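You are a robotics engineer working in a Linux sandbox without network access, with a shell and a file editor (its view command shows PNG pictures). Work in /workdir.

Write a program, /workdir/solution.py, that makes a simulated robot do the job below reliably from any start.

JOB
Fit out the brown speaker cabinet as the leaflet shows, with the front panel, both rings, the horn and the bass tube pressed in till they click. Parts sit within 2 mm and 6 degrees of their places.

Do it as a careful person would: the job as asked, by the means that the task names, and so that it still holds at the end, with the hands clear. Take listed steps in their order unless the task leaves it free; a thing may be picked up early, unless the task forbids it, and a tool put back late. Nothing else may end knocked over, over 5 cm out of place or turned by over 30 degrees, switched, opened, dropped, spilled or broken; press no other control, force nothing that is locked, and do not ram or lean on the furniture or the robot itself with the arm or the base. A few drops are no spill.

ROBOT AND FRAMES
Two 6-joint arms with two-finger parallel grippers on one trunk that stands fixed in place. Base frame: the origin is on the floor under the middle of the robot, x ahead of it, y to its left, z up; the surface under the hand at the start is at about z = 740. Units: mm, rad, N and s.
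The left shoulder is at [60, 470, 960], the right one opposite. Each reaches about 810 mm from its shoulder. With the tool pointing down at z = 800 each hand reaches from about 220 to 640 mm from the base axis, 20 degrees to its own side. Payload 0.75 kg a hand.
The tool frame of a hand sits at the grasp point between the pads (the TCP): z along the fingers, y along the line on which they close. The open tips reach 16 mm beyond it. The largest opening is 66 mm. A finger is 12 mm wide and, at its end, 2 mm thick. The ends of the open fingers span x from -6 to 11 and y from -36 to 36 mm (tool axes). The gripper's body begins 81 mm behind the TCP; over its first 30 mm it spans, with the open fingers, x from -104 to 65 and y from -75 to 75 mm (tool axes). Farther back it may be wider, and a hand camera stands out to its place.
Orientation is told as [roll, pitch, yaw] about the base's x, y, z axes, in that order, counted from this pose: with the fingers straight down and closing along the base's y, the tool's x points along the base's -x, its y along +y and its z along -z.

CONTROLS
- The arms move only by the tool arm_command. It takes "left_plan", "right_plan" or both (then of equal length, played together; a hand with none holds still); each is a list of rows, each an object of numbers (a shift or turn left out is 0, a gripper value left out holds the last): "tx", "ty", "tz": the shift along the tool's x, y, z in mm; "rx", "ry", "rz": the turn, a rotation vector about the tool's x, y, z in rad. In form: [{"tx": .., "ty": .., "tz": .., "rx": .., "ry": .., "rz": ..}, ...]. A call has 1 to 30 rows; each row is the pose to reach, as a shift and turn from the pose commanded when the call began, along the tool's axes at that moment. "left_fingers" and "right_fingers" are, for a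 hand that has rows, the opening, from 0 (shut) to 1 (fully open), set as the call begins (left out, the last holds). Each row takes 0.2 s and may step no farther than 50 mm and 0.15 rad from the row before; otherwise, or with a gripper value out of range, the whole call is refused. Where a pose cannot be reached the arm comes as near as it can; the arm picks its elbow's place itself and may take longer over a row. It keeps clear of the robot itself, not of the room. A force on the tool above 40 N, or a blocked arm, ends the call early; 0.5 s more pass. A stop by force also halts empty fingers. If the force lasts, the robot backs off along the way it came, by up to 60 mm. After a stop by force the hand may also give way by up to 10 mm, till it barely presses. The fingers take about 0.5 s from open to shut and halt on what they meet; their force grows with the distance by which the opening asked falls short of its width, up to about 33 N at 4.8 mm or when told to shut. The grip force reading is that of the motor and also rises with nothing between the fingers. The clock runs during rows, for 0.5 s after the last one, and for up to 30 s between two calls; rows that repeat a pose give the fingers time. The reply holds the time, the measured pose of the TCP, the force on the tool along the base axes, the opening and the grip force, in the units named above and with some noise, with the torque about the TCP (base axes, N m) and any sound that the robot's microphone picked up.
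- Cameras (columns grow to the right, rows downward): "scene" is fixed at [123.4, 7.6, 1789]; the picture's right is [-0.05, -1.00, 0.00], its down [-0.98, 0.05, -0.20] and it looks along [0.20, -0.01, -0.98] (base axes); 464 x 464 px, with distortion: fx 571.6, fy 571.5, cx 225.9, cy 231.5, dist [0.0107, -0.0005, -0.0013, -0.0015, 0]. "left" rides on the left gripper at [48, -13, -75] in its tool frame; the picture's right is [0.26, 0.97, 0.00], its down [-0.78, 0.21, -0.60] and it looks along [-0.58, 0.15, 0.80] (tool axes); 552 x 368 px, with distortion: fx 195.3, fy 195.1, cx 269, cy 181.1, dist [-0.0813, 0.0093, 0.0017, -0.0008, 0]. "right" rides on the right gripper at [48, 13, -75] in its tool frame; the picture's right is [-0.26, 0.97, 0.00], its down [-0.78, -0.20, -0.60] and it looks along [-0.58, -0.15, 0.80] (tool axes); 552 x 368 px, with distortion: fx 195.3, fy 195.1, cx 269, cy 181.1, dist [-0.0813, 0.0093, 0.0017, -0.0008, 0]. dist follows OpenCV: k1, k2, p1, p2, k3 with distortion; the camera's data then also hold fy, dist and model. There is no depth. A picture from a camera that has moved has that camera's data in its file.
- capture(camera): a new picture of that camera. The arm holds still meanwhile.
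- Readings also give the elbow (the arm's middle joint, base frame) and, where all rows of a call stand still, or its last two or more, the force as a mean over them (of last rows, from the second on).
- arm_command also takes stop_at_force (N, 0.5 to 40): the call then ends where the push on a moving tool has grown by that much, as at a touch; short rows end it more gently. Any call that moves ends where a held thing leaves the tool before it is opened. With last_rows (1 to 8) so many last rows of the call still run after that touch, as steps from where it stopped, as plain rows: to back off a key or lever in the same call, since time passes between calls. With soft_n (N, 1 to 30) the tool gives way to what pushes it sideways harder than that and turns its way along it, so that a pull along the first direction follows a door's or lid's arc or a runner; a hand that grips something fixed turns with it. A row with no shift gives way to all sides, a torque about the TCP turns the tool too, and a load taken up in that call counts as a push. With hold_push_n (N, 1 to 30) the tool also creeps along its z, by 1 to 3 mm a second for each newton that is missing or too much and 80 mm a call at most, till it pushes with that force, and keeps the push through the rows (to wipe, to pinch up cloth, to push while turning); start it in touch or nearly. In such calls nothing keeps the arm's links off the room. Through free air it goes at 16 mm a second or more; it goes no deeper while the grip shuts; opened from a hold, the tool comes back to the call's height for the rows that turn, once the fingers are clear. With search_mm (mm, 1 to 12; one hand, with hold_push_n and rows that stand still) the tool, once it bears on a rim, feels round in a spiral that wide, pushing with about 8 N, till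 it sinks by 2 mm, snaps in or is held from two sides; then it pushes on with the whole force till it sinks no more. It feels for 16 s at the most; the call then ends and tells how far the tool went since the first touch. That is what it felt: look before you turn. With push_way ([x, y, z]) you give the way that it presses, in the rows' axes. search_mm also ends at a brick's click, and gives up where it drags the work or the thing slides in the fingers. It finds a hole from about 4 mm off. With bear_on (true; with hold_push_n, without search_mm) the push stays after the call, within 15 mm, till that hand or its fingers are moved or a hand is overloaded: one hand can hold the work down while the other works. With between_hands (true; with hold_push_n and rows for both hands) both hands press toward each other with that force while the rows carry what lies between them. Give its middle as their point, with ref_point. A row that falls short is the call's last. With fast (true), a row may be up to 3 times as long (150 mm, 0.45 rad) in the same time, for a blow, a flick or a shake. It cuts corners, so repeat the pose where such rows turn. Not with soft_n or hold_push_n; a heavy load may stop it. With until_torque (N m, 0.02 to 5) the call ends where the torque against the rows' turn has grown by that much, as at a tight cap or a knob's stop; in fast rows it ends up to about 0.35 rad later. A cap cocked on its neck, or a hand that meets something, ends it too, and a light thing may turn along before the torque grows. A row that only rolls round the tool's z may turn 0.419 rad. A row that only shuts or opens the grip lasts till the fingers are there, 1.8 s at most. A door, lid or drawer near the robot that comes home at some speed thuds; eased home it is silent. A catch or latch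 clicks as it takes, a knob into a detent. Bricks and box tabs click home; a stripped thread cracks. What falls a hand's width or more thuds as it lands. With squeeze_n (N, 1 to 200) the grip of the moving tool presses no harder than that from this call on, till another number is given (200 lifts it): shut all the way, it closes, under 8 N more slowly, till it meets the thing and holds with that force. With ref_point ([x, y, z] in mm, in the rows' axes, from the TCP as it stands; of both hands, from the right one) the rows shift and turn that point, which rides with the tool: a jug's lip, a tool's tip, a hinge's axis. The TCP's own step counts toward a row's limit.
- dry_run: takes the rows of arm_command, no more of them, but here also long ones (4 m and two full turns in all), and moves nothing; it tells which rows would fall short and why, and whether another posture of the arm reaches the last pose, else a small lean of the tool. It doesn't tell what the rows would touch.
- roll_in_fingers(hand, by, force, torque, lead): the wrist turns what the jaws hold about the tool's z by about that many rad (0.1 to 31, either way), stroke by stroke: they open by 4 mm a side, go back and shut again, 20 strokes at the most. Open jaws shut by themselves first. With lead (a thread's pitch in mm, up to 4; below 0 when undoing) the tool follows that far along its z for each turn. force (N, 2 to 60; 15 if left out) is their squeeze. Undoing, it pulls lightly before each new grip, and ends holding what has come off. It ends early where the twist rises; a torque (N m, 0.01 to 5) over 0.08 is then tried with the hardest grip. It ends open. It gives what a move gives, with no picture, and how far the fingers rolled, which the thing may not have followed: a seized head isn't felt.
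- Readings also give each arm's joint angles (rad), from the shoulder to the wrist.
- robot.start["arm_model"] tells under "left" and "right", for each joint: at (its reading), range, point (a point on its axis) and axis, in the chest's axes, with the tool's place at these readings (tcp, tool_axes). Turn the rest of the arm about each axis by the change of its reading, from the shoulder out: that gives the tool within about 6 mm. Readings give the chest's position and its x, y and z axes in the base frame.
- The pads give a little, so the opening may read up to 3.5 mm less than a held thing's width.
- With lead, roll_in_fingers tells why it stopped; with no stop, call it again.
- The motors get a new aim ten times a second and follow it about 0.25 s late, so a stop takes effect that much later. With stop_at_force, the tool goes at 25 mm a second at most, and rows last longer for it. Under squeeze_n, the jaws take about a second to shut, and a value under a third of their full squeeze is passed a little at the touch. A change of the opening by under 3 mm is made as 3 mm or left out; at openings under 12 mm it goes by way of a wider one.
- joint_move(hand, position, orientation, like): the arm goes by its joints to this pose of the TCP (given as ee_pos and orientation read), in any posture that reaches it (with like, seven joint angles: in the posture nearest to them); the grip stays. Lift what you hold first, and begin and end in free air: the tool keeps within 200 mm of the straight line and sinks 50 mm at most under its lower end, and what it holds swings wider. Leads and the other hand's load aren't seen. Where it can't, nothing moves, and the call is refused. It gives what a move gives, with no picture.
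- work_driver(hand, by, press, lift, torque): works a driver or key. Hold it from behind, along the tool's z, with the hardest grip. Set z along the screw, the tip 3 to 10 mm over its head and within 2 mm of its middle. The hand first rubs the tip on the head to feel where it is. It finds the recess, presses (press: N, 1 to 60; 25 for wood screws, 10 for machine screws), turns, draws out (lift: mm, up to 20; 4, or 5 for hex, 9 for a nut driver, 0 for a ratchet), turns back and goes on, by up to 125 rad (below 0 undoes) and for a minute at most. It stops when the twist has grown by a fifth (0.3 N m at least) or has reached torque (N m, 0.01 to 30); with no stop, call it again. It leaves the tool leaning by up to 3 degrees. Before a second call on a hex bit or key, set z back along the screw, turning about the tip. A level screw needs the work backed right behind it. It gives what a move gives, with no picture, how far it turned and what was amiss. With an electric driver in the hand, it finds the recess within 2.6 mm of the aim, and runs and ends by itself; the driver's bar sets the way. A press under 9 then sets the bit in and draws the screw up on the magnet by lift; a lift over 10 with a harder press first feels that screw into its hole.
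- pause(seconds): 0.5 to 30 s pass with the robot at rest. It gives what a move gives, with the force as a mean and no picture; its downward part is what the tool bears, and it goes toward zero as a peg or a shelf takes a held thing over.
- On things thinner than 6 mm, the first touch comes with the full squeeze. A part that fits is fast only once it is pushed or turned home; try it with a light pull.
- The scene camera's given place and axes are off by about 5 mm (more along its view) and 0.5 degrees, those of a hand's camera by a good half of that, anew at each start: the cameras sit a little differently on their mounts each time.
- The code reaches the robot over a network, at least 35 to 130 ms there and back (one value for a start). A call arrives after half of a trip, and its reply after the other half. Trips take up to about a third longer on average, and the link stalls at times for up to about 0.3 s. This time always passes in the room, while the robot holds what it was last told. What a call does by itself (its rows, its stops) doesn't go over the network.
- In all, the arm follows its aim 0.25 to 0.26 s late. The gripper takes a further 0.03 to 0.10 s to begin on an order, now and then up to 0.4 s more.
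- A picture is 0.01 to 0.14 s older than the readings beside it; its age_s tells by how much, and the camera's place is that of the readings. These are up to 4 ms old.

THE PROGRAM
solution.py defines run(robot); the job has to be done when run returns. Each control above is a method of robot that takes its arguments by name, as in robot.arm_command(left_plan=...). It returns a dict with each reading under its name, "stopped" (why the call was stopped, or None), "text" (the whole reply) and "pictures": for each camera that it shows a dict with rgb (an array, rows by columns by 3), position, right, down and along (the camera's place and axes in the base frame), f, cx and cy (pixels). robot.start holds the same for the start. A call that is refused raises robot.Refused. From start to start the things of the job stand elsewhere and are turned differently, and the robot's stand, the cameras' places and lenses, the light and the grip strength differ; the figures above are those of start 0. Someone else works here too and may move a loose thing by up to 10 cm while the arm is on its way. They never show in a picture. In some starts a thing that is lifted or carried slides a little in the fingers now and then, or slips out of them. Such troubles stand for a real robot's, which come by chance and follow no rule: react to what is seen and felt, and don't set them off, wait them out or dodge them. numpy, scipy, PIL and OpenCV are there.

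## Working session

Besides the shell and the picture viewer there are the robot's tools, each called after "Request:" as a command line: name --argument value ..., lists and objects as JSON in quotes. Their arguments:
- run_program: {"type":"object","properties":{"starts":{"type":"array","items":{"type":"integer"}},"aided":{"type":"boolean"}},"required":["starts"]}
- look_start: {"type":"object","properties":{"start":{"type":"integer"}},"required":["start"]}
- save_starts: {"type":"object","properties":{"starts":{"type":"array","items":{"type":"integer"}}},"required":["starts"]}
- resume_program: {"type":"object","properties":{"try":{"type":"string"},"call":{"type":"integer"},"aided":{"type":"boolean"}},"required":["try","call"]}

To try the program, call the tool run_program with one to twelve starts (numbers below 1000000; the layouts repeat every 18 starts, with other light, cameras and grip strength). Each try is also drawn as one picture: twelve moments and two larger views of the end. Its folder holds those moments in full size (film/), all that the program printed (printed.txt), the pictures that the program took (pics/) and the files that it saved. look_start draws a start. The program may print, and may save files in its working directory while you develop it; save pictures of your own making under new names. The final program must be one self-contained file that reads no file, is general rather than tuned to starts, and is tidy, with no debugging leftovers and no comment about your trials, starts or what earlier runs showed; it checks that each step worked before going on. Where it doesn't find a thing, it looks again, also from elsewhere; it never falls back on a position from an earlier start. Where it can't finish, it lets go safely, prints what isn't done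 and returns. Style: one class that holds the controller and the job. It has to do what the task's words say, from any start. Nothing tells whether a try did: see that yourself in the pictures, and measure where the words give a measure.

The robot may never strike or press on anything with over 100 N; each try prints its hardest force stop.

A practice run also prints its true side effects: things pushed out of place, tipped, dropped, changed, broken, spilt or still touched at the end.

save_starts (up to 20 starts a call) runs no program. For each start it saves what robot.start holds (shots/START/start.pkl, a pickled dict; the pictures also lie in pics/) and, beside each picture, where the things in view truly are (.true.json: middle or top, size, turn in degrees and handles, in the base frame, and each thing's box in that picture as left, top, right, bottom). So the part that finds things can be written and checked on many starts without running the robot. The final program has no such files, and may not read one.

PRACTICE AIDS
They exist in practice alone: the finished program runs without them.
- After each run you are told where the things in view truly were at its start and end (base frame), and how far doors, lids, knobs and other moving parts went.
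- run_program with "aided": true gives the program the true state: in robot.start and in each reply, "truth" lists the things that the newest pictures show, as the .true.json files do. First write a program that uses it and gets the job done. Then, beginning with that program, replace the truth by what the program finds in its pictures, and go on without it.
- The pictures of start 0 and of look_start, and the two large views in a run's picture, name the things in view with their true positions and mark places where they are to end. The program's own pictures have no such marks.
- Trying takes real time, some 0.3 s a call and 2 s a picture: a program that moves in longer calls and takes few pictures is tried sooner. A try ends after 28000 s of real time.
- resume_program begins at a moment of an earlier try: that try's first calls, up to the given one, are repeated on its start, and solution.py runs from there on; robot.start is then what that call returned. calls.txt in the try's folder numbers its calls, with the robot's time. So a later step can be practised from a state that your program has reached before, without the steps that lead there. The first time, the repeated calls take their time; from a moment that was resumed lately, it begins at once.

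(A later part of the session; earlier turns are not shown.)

View /workdir/tmp/a.png

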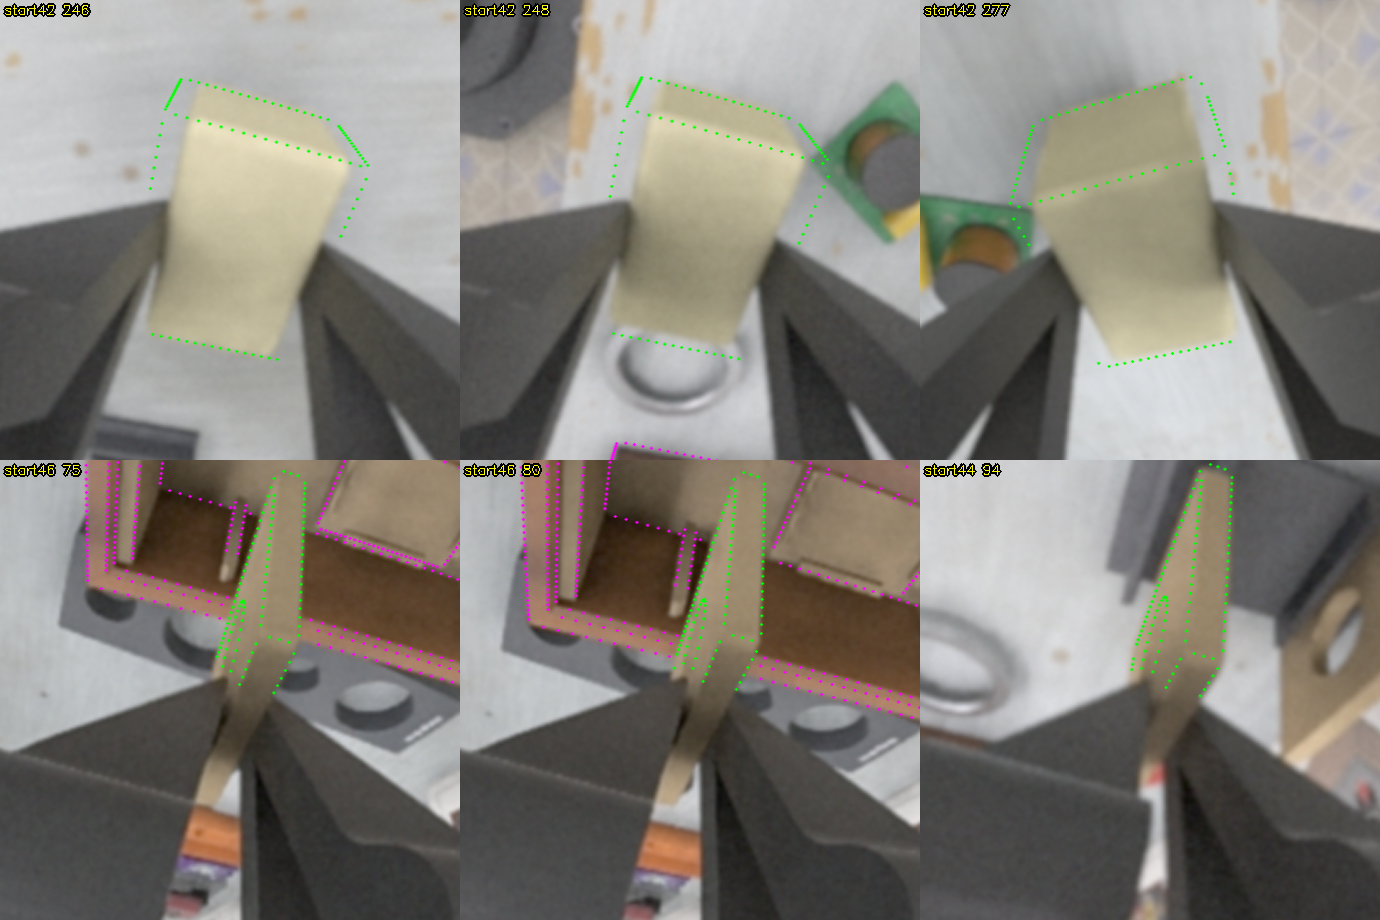

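```bash
cd /workdir; ls src dev; wc -l src/*; cat src/10_geometry* src/15_hand* src/20_things* src/25_grasps*
```

```text
dev:
__pycache__
aims.py
build.sh
cfg.py
dbg.py
fit0.py
harness.py
job.py
lib0.py
log.sh
meas.py
mo.py
pfit.py
plot.py
sfm.py
show.py
sum.sh
t_cal.py
t_joint.py
t_plan.py
t_search.py
t_show.py
t_why.py
tour.py
vis0.py
vs.py

src:
10_geometry.py
15_hand.py
20_things.py
25_grasps.py
30_vision.py
35_calibration.py
40_motion.py
50_sight.py
60_plan.py
70_handling.py
80_job.py
  326 src/10_geometry.py
   36 src/15_hand.py
  153 src/20_things.py
   64 src/25_grasps.py
  281 src/30_vision.py
   88 src/35_calibration.py
  193 src/40_motion.py
  211 src/50_sight.py
  104 src/60_plan.py
  195 src/70_handling.py
   73 src/80_job.py
 1724 total
"""Fit out the slim speaker cabinet as its leaflet shows.

Every thing is known by its shape.  The cameras find it by laying that shape's
edges and colours over the picture, and the cabinet and the fingertips serve as
the marks against which the arms are calibrated.  A part goes to its place in
one carry where an arm can do that, else by way of a free spot on the table.
Lengths are in mm and angles in rad; a pose is a 4 x 4 matrix.
"""
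from functools import cache
from itertools import product
from types import SimpleNamespace as Record

import cv2
import numpy as np
from numpy.linalg import inv, norm
from scipy.optimize import least_squares
from scipy.spatial import ConvexHull
from scipy.spatial.transform import Rotation

# ---------------------------------------------------------------- poses

X, Y, Z = np.eye(3)
DEGREE = np.pi / 180
TABLE = 740.0
CLUTTER = 40.0
AMPLE = 25.0
WORKPLACE = (220, 720), (-540, 420)


def unit(vector):
    return vector / norm(vector, axis=-1, keepdims=True)


def turn(vector):
    return Rotation.from_rotvec(vector).as_matrix()


def turn_vector(axes):
    return Rotation.from_matrix(axes).as_rotvec()


def turn_y(angle):
    cos, sin = np.cos(angle), np.sin(angle)
    return np.array([[cos, 0, sin], [0, 1, 0], [-sin, 0, cos]])


def turn_z(angle):
    cos, sin = np.cos(angle), np.sin(angle)
    return np.array([[cos, -sin, 0], [sin, cos, 0], [0, 0, 1]])


def frame(place=(0, 0, 0), axes=np.eye(3)):
    pose = np.eye(4)
    pose[:3, :3], pose[:3, 3] = axes, place
    return pose


def carry(pose, points):
    return points @ pose[:3, :3].T + pose[:3, 3]


def shifted(pose, shift):
    return frame(pose[:3, 3] + shift, pose[:3, :3])


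def nudged(pose, step):
    """The pose after a step: a shift, and a turn about its own origin."""
    return frame(pose[:3, 3] + step[:3], turn(step[3:]) @ pose[:3, :3])


def step_between(first, second):
    return np.r_[second[:3, 3] - first[:3, 3], turn_vector(second[:3, :3] @ first[:3, :3].T)]


def heading(pose):
    return np.arctan2(pose[1, 0], pose[0, 0])


def levelled(pose, rest=np.eye(4)):
    """The nearest pose in which a thing that rests so is on the table."""
    base = pose @ inv(rest)
    return frame([*base[:2, 3], TABLE], turn_z(heading(base))) @ rest


def around(pose, reach):
    return [(middle - reach, middle + reach) for middle in pose[:2, 3]]


def spread(shifts, degrees, axes=np.eye(3)):
    """How far a pose may be off: six steps of one standard deviation, as columns."""
    return np.kron(np.eye(2), axes) * np.r_[shifts, np.multiply(degrees, DEGREE)]


# ---------------------------------------------------------------- the arms

LINK, ELBOW_OFFSET, WRIST_TO_TCP, WRIST_REACH = 300.0, 59.55, 199.75, 596.0
JOINT_LOW = np.array([-2.9, -1.7, 0.52, -2.6, 0.22, -2.98])
JOINT_HIGH = np.array([2.9, 1.22, 2.9, 2.6, 2.15, 2.98])
JOINT_PLAY = np.array([5, 12, 8, 2.5, 3, 4.5]) * 1e-3
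JOINT_SAG = np.array([0.3, 12, 12, 2.5, 4, 1.5]) * 1e-3
JOINT_SCATTER = np.array([0.4, 1.5, 1.6, 0.6, 1.2, 0.8]) * 1e-3
REVERSAL_ERROR = np.array([0.2, 2, 1, 0.4, 0.6, 0.3])
JOINT_STIFFNESS = np.array([280, 275, 250, 80, 90, 50]) * 1e3
STRAIGHT_DOWN = np.diag([-1.0, 1, -1])
FULL_OPENING = 66.0
STAND_CORNER = np.array([165, 0, 950])

# What calibration finds, and how large it may be: the offsets of all joints but the first, the camera's seat,
# the shoulder's height, and the place and heading of the cabinet that serves as the mark.
RIG_ERRORS = np.r_[np.multiply([0.5, 0.5, 2.2, 2.2, 2.2], DEGREE), 4, 4, 4, [0.3 * DEGREE] * 3, 1.5, 20, 20, 4 * DEGREE]


def make_rig(hand, errors=0 * RIG_ERRORS):
    """An arm's geometry, with its errors given as shares of their usual sizes."""
    side, errors = 1 if hand == "right" else -1, errors * RIG_ERRORS
    axes = [[-0.256 * side, -0.776, -0.577], [0.967, -0.205 * side, -0.153 * side], [0, -0.597, 0.802]]
    mount = frame([48, 13 * side, -75], Rotation.from_matrix(axes).as_matrix())
    return Record(mirror=np.array([side, 1, 1, side, 1, side]), offsets=np.r_[0, errors[:5]],
                  mount=nudged(mount, errors[5:11]), shoulder=np.array([60, -470 * side, 960 + errors[11]]))


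def chain(rig, joints):
    """The tool's pose at these joint readings, with a point and the axis of each joint."""
    swing, lift, bend, roll, pitch, spin = (joints + rig.offsets) * rig.mirror
    swung = turn_z(swing)
    elbow = rig.shoulder + swung @ turn_y(lift) @ [ELBOW_OFFSET, 0, LINK]
    forearm = swung @ turn_y(lift + bend)
    wrist = elbow + LINK * forearm[:, 2]
    rolled = forearm @ turn_z(roll)
    tool = rolled @ turn_y(pitch) @ turn_z(spin)
    points = np.array([rig.shoulder, rig.shoulder, elbow, wrist, wrist, wrist])
    axes = np.array([Z, swung[:, 1], swung[:, 1], forearm[:, 2], rolled[:, 1], tool[:, 2]])
    return frame(wrist + WRIST_TO_TCP * tool[:, 2], tool), points, axes * rig.mirror[:, None]


def forward(rig, joints):
    return chain(rig, joints)[0]


def jacobian(rig, joints, point=(0, 0, 0)):
    """How a point that rides with the tool shifts and turns with each joint."""
    tool, points, axes = chain(rig, joints)
    return np.r_[np.cross(axes, carry(tool, np.array(point)) - points).T, axes.T]


def inverse(rig, tool):
    """The joint readings, elbow up, that bring the tool to a pose."""
    wrist = tool[:3, 3] - WRIST_TO_TCP * tool[:3, 2] - rig.shoulder
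    upper, crook = np.hypot(LINK, ELBOW_OFFSET), np.arctan2(ELBOW_OFFSET, LINK)
    bend = np.arccos(np.clip((wrist @ wrist - upper**2 - LINK**2) / (2 * upper * LINK), -1, 1))
    swing = np.arctan2(wrist[1], wrist[0])
    lift = np.arctan2(norm(wrist[:2]), wrist[2])
    lift -= np.arctan2(LINK * np.sin(bend), upper + LINK * np.cos(bend))
    rest = (turn_z(swing) @ turn_y(lift + bend)).T @ tool[:3, :3]
    roll, spin = np.arctan2(rest[1, 2], rest[0, 2]), np.arctan2(rest[2, 1], -rest[2, 0])
    pitch = np.arccos(np.clip(rest[2, 2], -1, 1))
    return np.array([swing, lift - crook, bend + crook, roll, pitch, spin]) * rig.mirror - rig.offsets


def joint_margin(rig, joints):
    """How far the joints stay from the ends of their travel."""
    return np.minimum(joints * rig.mirror - JOINT_LOW, JOINT_HIGH - joints * rig.mirror).min()


def drawn_in(rig, tool, by):
    """The pose moved toward the shoulder by so much, and farther if it is out of reach."""
    wrist = tool[:3, 3] - WRIST_TO_TCP * tool[:3, 2] - rig.shoulder
    out = norm(wrist[:2])
    by = max(min(by, out - 250), out - np.sqrt(max(WRIST_REACH**2 - wrist[2] ** 2, 1)), 0)
    return shifted(tool, -by * unit(wrist * [1, 1, 0]))


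def eased(step, pace):
    """Shares of a step, one for each row, that start and stop softly."""
    count = int(1.5 * max(norm(step[:3]) / pace, norm(step[3:]) / 0.12) + 1.9)
    share = np.arange(1, count + 1) / count
    return share**2 * (3 - 2 * share)


def straight_path(rig, start, goal, pace=30):
    step = step_between(start, goal)
    return [inverse(rig, nudged(start, share * step)) for share in eased(step, pace)]


def joint_path(rig, start, goal, pace=38):
    first, last = inverse(rig, start), inverse(rig, goal)
    step = np.r_[goal[:3, 3] - start[:3, 3], np.abs(last - first).max(), 0, 0]
    return [first + share * (last - first) for share in eased(step, pace)]


# ---------------------------------------------------------------- shapes


def block(x, y, z):
    return np.array(list(product(x, y, z)), float)


def round_points(radius, z, middle=(0, 0), count=24):
    angles = np.arange(count) * 2 * np.pi / count
    return np.c_[radius * np.cos(angles), radius * np.sin(angles), np.full(count, z)] + [*middle, 0]


def drum(radius, z, middle=(0, 0)):
    return np.vstack([round_points(radius, height, middle) for height in z])


def cone(radii, z):
    return np.vstack([round_points(radius, height) for radius, height in zip(radii, z)])


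def revolved(section):
    """A hollow round body with this cross-section of radii and heights, as a list of convex pieces."""
    rims = [round_points(radius, z, count=16) for radius, z in section]
    return [np.vstack([rim[[k - 1, k]] for rim in rims]) for k in range(16)]


def collar(inner, outer, z):
    return revolved(product((inner * 1.02, outer), z))


def line(start, end, pitch=2.0):
    """An edge: rows of a point and the edge's direction there."""
    start, end = np.array(start, float), np.array(end, float)
    count = int(np.clip(norm(end - start) / pitch, 3, 50))
    points = start + (np.arange(count)[:, None] + 1) / (count + 1) * (end - start)
    return np.c_[points, np.tile(unit(end - start), (count, 1))]


def rectangle(x, y, z):
    return [line((x[0], v, z), (x[1], v, z)) for v in y] + [line((u, y[0], z), (u, y[1], z)) for u in x]


def uprights(x, y, z):
    return [line((u, v, z[0]), (u, v, z[1])) for u, v in product(x, y)]


def box_edges(x, y, z):
    return rectangle(x, y, z[1]) + rectangle(x, y, z[0]) + uprights(x, y, z)


def carry_edge(pose, edge):
    return np.c_[carry(pose, edge[:, :3]), edge[:, 3:] @ pose[:3, :3].T]


def spots(x, y, z, count):
    return block(np.linspace(*x, count[0]), np.linspace(*y, count[1]), [z])


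def circle(radius, z, middle=(0, 0)):
    points = round_points(radius, z, middle, int(np.clip(3 * radius, 24, 64)))
    return np.c_[points, unit(np.cross(Z, points - [*middle, 0]))]


def rod(radius, z, middle=(0, 0)):
    """A round wall, whose outline depends on where it is seen from."""
    return block([middle[0]], [middle[1]], z), radius


def shape(solids, edges=(), rods=(), paint=None, turns=1):
    """A thing's convex pieces, the edges that show on it, and spots of known colour.

    It looks the same at so many turns about its z axis; 0 stands for a round thing.
    """
    faces = [np.unique(ConvexHull(solid).equations.round(4), axis=0) for solid in solids]
    corners = np.vstack(solids)
    return Record(planes=np.vstack(faces), starts=np.cumsum([0] + [len(f) for f in faces[:-1]]),
                  corners=corners[ConvexHull(corners).vertices], edges=list(edges), rods=rods,
                  low=corners.min(0), high=corners.max(0), radius=norm(corners[:, :2], axis=1).max(),
                  size=norm(corners, axis=1).max(), paint=paint or {}, turns=turns, solids=solids)


def merged(*members):
    """One shape made of several, each given with its pose."""
    solids, edges, rods, paint = [], [], [], {}
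    for form, pose in members:
        solids += [carry(pose, solid) for solid in form.solids]
        edges += [carry_edge(pose, edge) for edge in form.edges]
        rods += [(carry(pose, ends), radius) for ends, radius in form.rods]
        for colour, points in form.paint.items():
            paint[colour] = np.vstack([*paint.get(colour, []), carry(pose, points)])
    return shape(solids, edges, rods, paint, members[0][0].turns)


def squashed(form, way, share):
    return merged((form, frame(axes=np.eye(3) - (1 - share) * np.outer(way, way))))


def footprint(form, pose):
    return cv2.convexHull(carry(pose, form.corners)[:, :2].astype(np.float32))[:, 0]


def distance(form, points):
    """How far each point lies outside a shape, at the least."""
    heights = points @ form.planes[:, :3].T + form.planes[:, 3]
    return np.maximum.reduceat(heights, form.starts, axis=1).min(1)


def gap(form, pose, points):
    """The least distance from points to a shape, as far as it is less than ample."""
    local = carry(inv(pose), points)
    near = local[((local > form.low - AMPLE) & (local < form.high + AMPLE)).all(1)]
    return distance(form, near).min(initial=AMPLE) if len(near) else AMPLE


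def hidden(form, eye, points, margin):
    """Which points have the shape, grown by the margin, between them and the eye."""
    slope = (points - eye) @ form.planes[:, :3].T + 1e-9
    crossing = (margin - form.planes[:, :3] @ eye - form.planes[:, 3]) / slope
    enter = np.maximum.reduceat(np.where(slope < 0, np.maximum(crossing, 0), 0), form.starts, axis=1)
    leave = np.minimum.reduceat(np.where(slope > 0, np.minimum(crossing, 1), 1), form.starts, axis=1)
    return (enter < leave).any(1)


def outline(form, eye):
    """The shape's edge points for this eye, and the number of the edge that each is on."""
    edges = list(form.edges)
    for (start, end), radius in form.rods:
        across = np.cross(unit(end - start), eye - start)
        cos = min(radius / (norm(across) + 1e-9), 1)
        across = unit(across + 1e-9)
        for sin in (np.sqrt(1 - cos**2), -np.sqrt(1 - cos**2)):
            offset = radius * (cos * np.cross(across, unit(end - start)) + sin * across)
            edges.append(line(start + offset, end + offset, 1.2))
    return np.vstack(edges), np.repeat(np.arange(len(edges)), [len(edge) for edge in edges])


# ---------------------------------------------------------------- the hand


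@cache
def finger_shape(opening, hand):
    """Both fingers in the tool frame, with the edges that stand out in the hand's own camera."""
    sections = ((16, -2, 8.3, 0, 2.5), (-18, -14.5, 18.5, 0, 17), (-45, -24, 27, 2, 27),
                (-54, -25, 37, 2, 28), (-72, -26, 37, 2, 28))
    solids, edges = [], []
    for side in (1, -1):
        rims = [block((far, near), (inner, outer), [z]) for z, far, near, inner, outer in sections]
        marks = [line((-2.06, 0.05, 16), (-24.03, 6.12, -45)), line((-1.6, 0.05, 16.15), (7.9, 0.05, 16.15), 1.2)]
        if (side > 0) == (hand == "right"):
            marks.append(line((8.22, 1.15, 16), (14.48, 17.13, -18), 1.5))
        else:
            marks.append(line((8.34, 0.05, 16), (18.12, 3.43, -18), 1.5))
        solids += [(np.vstack(rims[k:k + 2]) + Y * opening / 2) * [1, side, 1] for k in range(4)]
        edges += [(mark + np.r_[Y * opening / 2, 0, 0, 0]) * np.tile([1, side, 1], 2) for mark in marks]
    return shape(solids, edges)


@cache
def hand_points(opening):
    """Points all over the fingers, and points all over the gripper's body."""
    finger = []
    for z in (*np.arange(16, -20, -2.5), *np.arange(-22, -75, -6)):
        far, near, outer = (np.interp(-z, (-16, 18, 45, 54, 72), sizes) for sizes in
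                            ((-3.5, -15, -24, -25, -26), (9, 19, 27, 37, 37), (2.5, 17, 27, 28, 28)))
        finger.append(block(np.linspace(far, near, 5), (opening / 2, opening / 2 + outer), [z]))
    parts = (((-35, 30), (-80, 80), (-81, -130)), ((30, 66), (-30, 30), (-74, -115)),
             ((-110, -35), (-30, 30), (-92, -150)), ((-42, 42), (-42, 42), (-130, -240)))
    body = [block(*(np.linspace(*span, int(np.ptp(span) / 14) + 2) for span in part)) for part in parts]
    body = [points[((points == points.min(0)) | (points == points.max(0))).any(1)] for points in body]
    return np.vstack(finger + [points * [1, -1, 1] for points in finger]), np.vstack(body)


# ---------------------------------------------------------------- the things

# Brightness, redness and blueness against the table, and how much each varies.
COLOURS = {
    "brown": ((-0.45, 0.27, -0.14), (0.35, 0.1, 0.08)),
    "wood": ((-0.3, 0.18, -0.25), (0.5, 0.06, 0.08)),
    "black": ((-1.0, 0.01, -0.01), (0.36, 0.07, 0.09)),
    "grey": ((-0.53, 0, 0.05), (0.2, 0.05, 0.06)),
    "yellow": ((-0.03, 0.2, -0.8), (0.4, 0.08, 0.25)),
    "green": ((-0.35, -0.42, -0.3), (0.3, 0.16, 0.15)),
    "cream": ((0.27, 0.06, -0.23), (0.22, 0.05, 0.07)),
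    "red": ((-0.7, 0.75, -0.02), (0.3, 0.22, 0.1)),
    "silver": ((0.15, 0.01, 0.02), (0.4, 0.05, 0.06)),
    "gold": ((0.1, 0.05, -0.12), (0.3, 0.06, 0.08)),
    "paper": ((0.23, 0.035, -0.01), (0.25, 0.05, 0.06)),
}

# The cabinet's x axis points to the end marked FOAM; a part's axes are the cabinet's when it is in its place.
RIM, LEDGE, PANEL_TOP = 62.0, 56.0, 71.8
SLOTS = (-66.0, 35.0)
HOLES = ((-86.0, 12.2), (-37.0, 22.4), (14.0, 13.4), (65.0, 22.4))
LEAFLET_LEAN, LEAFLET_WIDTH, LEAFLET_DEPTH = 16 * DEGREE, 420.0, 120.0


def cabinet_shape():
    solids = [block((-116, 116), (-38, 38), (0, 8.1)), block((-42, 11.6), (-21.9, 21.9), (0, 18))]
    edges = box_edges((-116, 116), (-38, 38), (0.6, RIM)) + rectangle((-110, 110), (-32, 32), RIM)
    edges += rectangle((-108, 108), (-30, 30), RIM - 2) + rectangle((64.7, 78.9), (-20, 20), 8.35)
    edges += rectangle((-103, 103), (-30, 30), 8.1) + rectangle((-42, 11.6), (-21.9, 21.9), 18)
    wall = ((6, 0), (6, RIM), (0, RIM), (-2, RIM - 2), (-2, 0))
    for side in (1, -1):
        solids.append(np.array([(u, side * (32 + out), z) for u in (-116, 116) for out, z in wall]))
        solids.append(np.array([(side * (110 + out), v, z) for v in (-38, 38) for out, z in wall]))
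        solids.append(block((103 * side, 116 * side), (-31, 31), (0, LEDGE)))
        edges.append(line((103 * side, -30, 55.5), (103 * side, 30, 55.5)))
        for slot, end in product(SLOTS, (1, -1)):
            rib = (slot + 3.4 * end, slot + 7.5 * end)
            solids.append(block(rib, (23.9 * side, 31 * side), (0, 52)))
            edges += [line((u, 23.9 * side, 10), (u, 23.9 * side, 48), 4) for u in rib]
    paint = {"brown": spots((-110, 110), (-35, 35), RIM, (11, 2)), "wood": spots((-95, 55), (-14, 14), 18, (6, 3))}
    return shape(solids, edges, paint=paint)


def leaflet_shape():
    sheet = frame(axes=turn_y(LEAFLET_LEAN) @ [[0, 0, -1], [0, 1, 0], [1, 0, 0]])
    edges = rectangle((5, 306), (-210, 210), 0) + rectangle((30.4, 70.2), (-194.8, -73.6), 0)
    dark = np.array([(36, -90), (64, -90), (37, -142), (63, -142), (36, 30), (48, 0), (60, -35), (225, 125)])
    paint = {"yellow": block((44, 56), (-115, -168), [0]), "black": np.c_[dark, 0 * dark[:, 0]],
             "paper": block((22, 110, 195), (190, 60, -60, -190), [0])}
    return shape([carry(sheet, block((0, 306), (-210, 210), (-3, 0)))], [carry_edge(sheet, edge) for edge in edges],
                 paint={colour: carry(sheet, points) for colour, points in paint.items()})


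def stand_shape():
    walls = [block((24 * side + 3.6 * end, 24 * side + 5.4 * end), (-24, 24), (0, 15.6))
             for side, end in product((1, -1), (1, -1))]
    edges = rectangle((-38, 38), (-24, 24), 4.5) + [line((x, -24, 15.5), (x, 24, 15.5)) for x in (-28, -20, 20, 28)]
    return shape([block((-38, 38), (-24, 24), (0, 4.5)), *walls], edges + rectangle((-38, 38), (-24, 24), 0.6),
                 paint={"black": spots((-14, 14), (-18, 18), 4.5, (3, 4))}, turns=2)


def brace_shape():
    faces, ends = (-2.95, 2.95), (-29.2, 29.2)
    solids = [block(faces, (10 * side, 29.2 * side), (0, 46.8)) for side in (1, -1)]
    solids += [block(faces, ends, z) for z in ((0, 13.4), (33.4, 46.8))]
    holes = [carry_edge(frame((x, 0, 23.4), turn_y(np.pi / 2)), circle(11.2, 0)) for x in faces]
    paint = np.vstack([spots((0, 0), (-25, 25), 46.8, (1, 7)), block(faces, (-20, 20), (20, 40))])
    return shape(solids, box_edges(faces, ends, (0.2, 46.8)) + holes, paint={"wood": paint}, turns=2)


def foam_shape():
    size = (-18.5, 18.5), (-23.55, 23.55), (1.2, 34.7)
    paint = {"cream": spots((-14, 14), (-19, 19), 34.7, (3, 4))}
    return shape([block(*size)], box_edges(*size), paint=paint, turns=2)


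def board_shape():
    capacitor, coil = frame((-14, 0, 7.25), turn(X * np.pi / 2)), (8, 0)
    solids = [block((-23.2, 23.2), (-18.2, 18.2), (0, 1)), drum(10.8, (0, 22), coil), drum(11.9, (20.5, 22), coil),
              carry(capacitor, drum(5.05, (-12.9, 12.9)))]
    edges = rectangle((-23.2, 23.2), (-18.25, 18.25), 0.8) + [circle(11.86, 21.9, coil), circle(11.86, 2.3, coil)]
    edges += [carry_edge(capacitor, circle(5.05, end)) for end in (-12.9, 12.9)]
    rods = [rod(10.8, (4, 19), coil), (carry(capacitor, block([0], [0], (-12.9, 12.9))), 5.05)]
    paint = {"green": block((-20, -5, 8, 20), (-15.5, 15.5), [1]), "yellow": spots((-14, -14), (-9, 9), 12.3, (1, 4)),
             "black": round_points(6, 22, coil, 4)}
    return shape(solids, edges, rods, paint)


def panel_shape():
    size = (-107.45, 107.45), (-29.55, 29.55), (0, 15.65)
    edges = box_edges(*size) + [circle(radius, 15.65, (u, 0)) for u, radius in HOLES]
    return shape([block(*size)], edges, paint={"grey": block((-100, -68, -8, 14, 36, 92), (-23, 23), [15.65])})


def woofer_shape():
    solids = [drum(25.85, (23.4, 24.1)), *collar(21, 25.7, (23.4, 29)), drum(16.1, (0, 11.5)),
              cone((12, 21.5), (11.5, 23.4))]
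    edges = [circle(18.55, 28.6), circle(25.9, 29.3), circle(25.85, 23.4), circle(6.75, 24.2), circle(16.15, 0.6)]
    paint = {"yellow": round_points(13, 26.5, count=10), "black": round_points(23, 29.3, count=10)}
    return shape(solids, edges, [rod(16.15, (0.6, 11.5))], paint, turns=0)


def tweeter_shape():
    solids = [drum(15.8, (11.75, 17.5)), drum(12.6, (0, 11.75)), cone((7.7, 7.7, 6, 3), (17.5, 19, 21.6, 23))]
    edges = [circle(15.9, 17.5), circle(15.65, 11.3), circle(7.8, 18.7), circle(12.6, 1.4)]
    paint = {"black": round_points(12, 17.5, count=10), "gold": round_points(2.5, 23.1, count=3)}
    return shape(solids, edges, paint=paint, turns=0)


def ring_shape():
    edges = [circle(29.25, 10), circle(23.4, 10), circle(29.5, 0.6), circle(23.4, 6.8)]
    return shape(collar(23.4, 29.3, (6.8, 10)) + collar(26.5, 29.3, (0, 6.8)), edges,
                 paint={"silver": round_points(26.3, 10, count=12)}, turns=0)


def horn_shape():
    edges = [circle(19.33, 14), circle(19.33, 0.6), circle(9.3, 8.45), circle(14.95, 14)]
    return shape(collar(15, 19.3, (0, 14)) + collar(9.3, 15, (8, 8.4)), edges, [rod(19.33, (0.6, 14))],
                 {"red": round_points(16.5, 14, count=12)}, turns=0)


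def tube_shape():
    solids = revolved(((9.4, 0), (9.9, 0), (11.55, 2.9), (11.55, 36.3), (9.4, 36.3)))
    solids += revolved(((9.4, 36.3), (15.85, 36.3), (15.85, 44), (13.3, 44), (9.4, 40)))
    rims = ((15.85, 44), (15.85, 36.3), (9.2, 40.1), (13.1, 44), (9.4, 0), (11.55, 2.9))
    paint = np.vstack([round_points(11.6, z, count=7) for z in (8, 19, 30)] + [round_points(12, 43, count=5)])
    return shape(solids, [circle(*rim) for rim in rims], [rod(11.55, (2.9, 36.3)), rod(15.85, (36.3, 44))],
                 {"black": paint}, turns=0)


FORMS = {"cabinet": cabinet_shape(), "leaflet": leaflet_shape(), "stand": stand_shape(), "brace": brace_shape(),
         "foam": foam_shape(), "board": board_shape(), "panel": panel_shape(), "woofer": woofer_shape(),
         "tweeter": tweeter_shape(), "ring": ring_shape(), "horn": horn_shape(), "tube": tube_shape()}


IN_STAND = [frame((x, 0, 5)) for x in (-24, 24)]
FORMS["rack"] = merged(*((FORMS["brace"], pose) for pose in IN_STAND), (FORMS["stand"], frame()))

# How a thing may rest, where that is not just upright on the table.
RESTS = {"tube": [frame((0, 0, 13.6), turn_y(84 * DEGREE)) @ frame((0, 0, -22)), frame()],
         "brace": [frame(5 * Z), frame()]}

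# The leaflet's steps: which part goes where in the cabinet.
STEPS = (("brace", SLOTS[0], 8.1), ("brace", SLOTS[1], 8.1), ("foam", 71.6, 8.1), ("board", -15.3, 18),
         ("panel", 0, LEDGE), ("tweeter", 14, 60), ("woofer", -37, 48.5), ("woofer", 65, 48.5),
         ("horn", 14, PANEL_TOP), ("ring", -37, PANEL_TOP), ("ring", 65, PANEL_TOP), ("tube", -86, 35.5))
CLICKING = "panel", "horn", "ring", "tube"


def thing(name, pose=None):
    return Record(name=name, form=FORMS[name], pose=pose, rest=RESTS.get(name, [frame()])[0], lost=False, tries=0)


# ---------------------------------------------------------------- grasps

FINGERTIP = np.array([3.0, 0, 16])
TILTS = [0] + [sign * tilt for tilt in (6, 12, 18, 24, 29, 34, 38, 42, 45, 48, 52) for sign in (1, -1)]
DETOUR = 7.0


def grasps(points, beyond, width, spins, tilts=TILTS, spare=(9, 7), squeeze=200, give=5, cost=0):
    """Ways to take a part, as poses of the tool in the part's frame.

    The pads meet it at a point, with the tips so far beyond that.  The tool is spun about the part's upright
    and tilted about the line on which the fingers close.  They open wider by the spares to take it and to let go.
    """
    taking, leaving = (min(width + extra, FULL_OPENING) for extra in spare)
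    return [Record(tool=frame(point, turn_z(spin * DEGREE) @ turn_y(tilt * DEGREE) @ STRAIGHT_DOWN)
                   @ frame(beyond * Z - FINGERTIP), width=width, taking=taking, leaving=leaving, squeeze=squeeze,
                   give=give, cost=cost + 0.04 * norm(np.subtract(point, points[0])))
            for point, spin, tilt in product(points, spins, tilts)]


GRASPS = {
    "brace": grasps([(0, 0, 41), (0, 10, 41), (0, -10, 41)], 6, 6, [90], spare=(12, 9))
    + grasps([(0, 0, 43)], 4, 58.4, [0], cost=2),
    "foam": grasps([(0, 0, 32), (0, 10, 32), (0, -10, 32)], 4, 38, [90], spare=(10, 2), squeeze=6, give=14)
    + grasps([(0, 0, 32)], 4, 48, [0], spare=(10, 2), squeeze=6, give=14),
    "board": grasps([(8, 0, 19)], 4, 23, range(0, 360, 30)),
    "panel": grasps([(0, 0, 12.5)], 4, 59, [0, 180], range(-24, 25, 6))
    + grasps([(-7, 0, 12)], 4, 18, [90, -90], range(-18, 19, 6), cost=3),
    "tweeter": grasps([(0, 0, 15)], 4, 31.6, [0]),
    "woofer": grasps([(0, 0, 26.5)], 4, 51.7, [0]),
    "horn": grasps([(0, 0, 9)], 5, 38.6, [0]),
    "ring": grasps([(0, 0, 7)], 4, 58.6, [0]),
    "tube": grasps([(0, 0, 40)], 5, 31.7, [0], [-84, -66, -58, -50, -42, -34, 0, 34, 42, 50, 58, 66, 84]),
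}

# Where the fingertips push a part that is in its place but not home.
PUSHES = {name: grasps([(u, 0, FORMS[name].high[2])], 0, opening, spins, spare=(0, 0)) for name, u, opening, spins in (
    ("brace", 0, 30, [0]), ("foam", 0, 18, range(0, 180, 15)), ("board", 8, 8, range(0, 180, 30)), ("panel", -7, 38, [0]), ("tweeter", 0, 23, [0]),
    ("woofer", 0, 43, [0]), ("horn", 0, 31, [0]), ("ring", 0, 50, [0]), ("tube", 0, 24, [0]))}

# How far above its place a part may be let go.
DROPS = {"brace": (0, 16, 18), "foam": (0, 2, 4, 7, 11, 15), "tweeter": (0, 2, 4), "woofer": (0, 2, 4),
         "tube": (3, 5, 7)}

# How far above its place a part is clear of everything, and how far above it the fit gets tight.
HEIGHTS = {"brace": (54, 54), "foam": (54, 0), "board": (44, 5.5), "panel": (6, 6), "tweeter": (12, 12),
           "woofer": (24, 8), "horn": (12, 6), "ring": (6, 6), "tube": (37, 37)}


def alike(form, pose):
    """All the poses in which a shape looks as it does in this one."""
    count = form.turns or 24
    return [pose @ frame(axes=turn_z(2 * np.pi * k / count)) for k in range(count)]


def strain(rig, tool, rise):
    """How awkward it is for an arm to be at a pose and so far above it."""
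    joints = inverse(rig, tool)
    margin = joint_margin(rig, joints)
    if margin > 0.02:
        margin = min(margin, joint_margin(rig, inverse(rig, shifted(tool, rise * Z))))
    return 4 * np.arccos(-tool[2, 2].clip(-1, 1)) ** 2 + 0.1 / margin + 0.05 * joints[5] ** 2 if margin > 0.02 else np.inf
```

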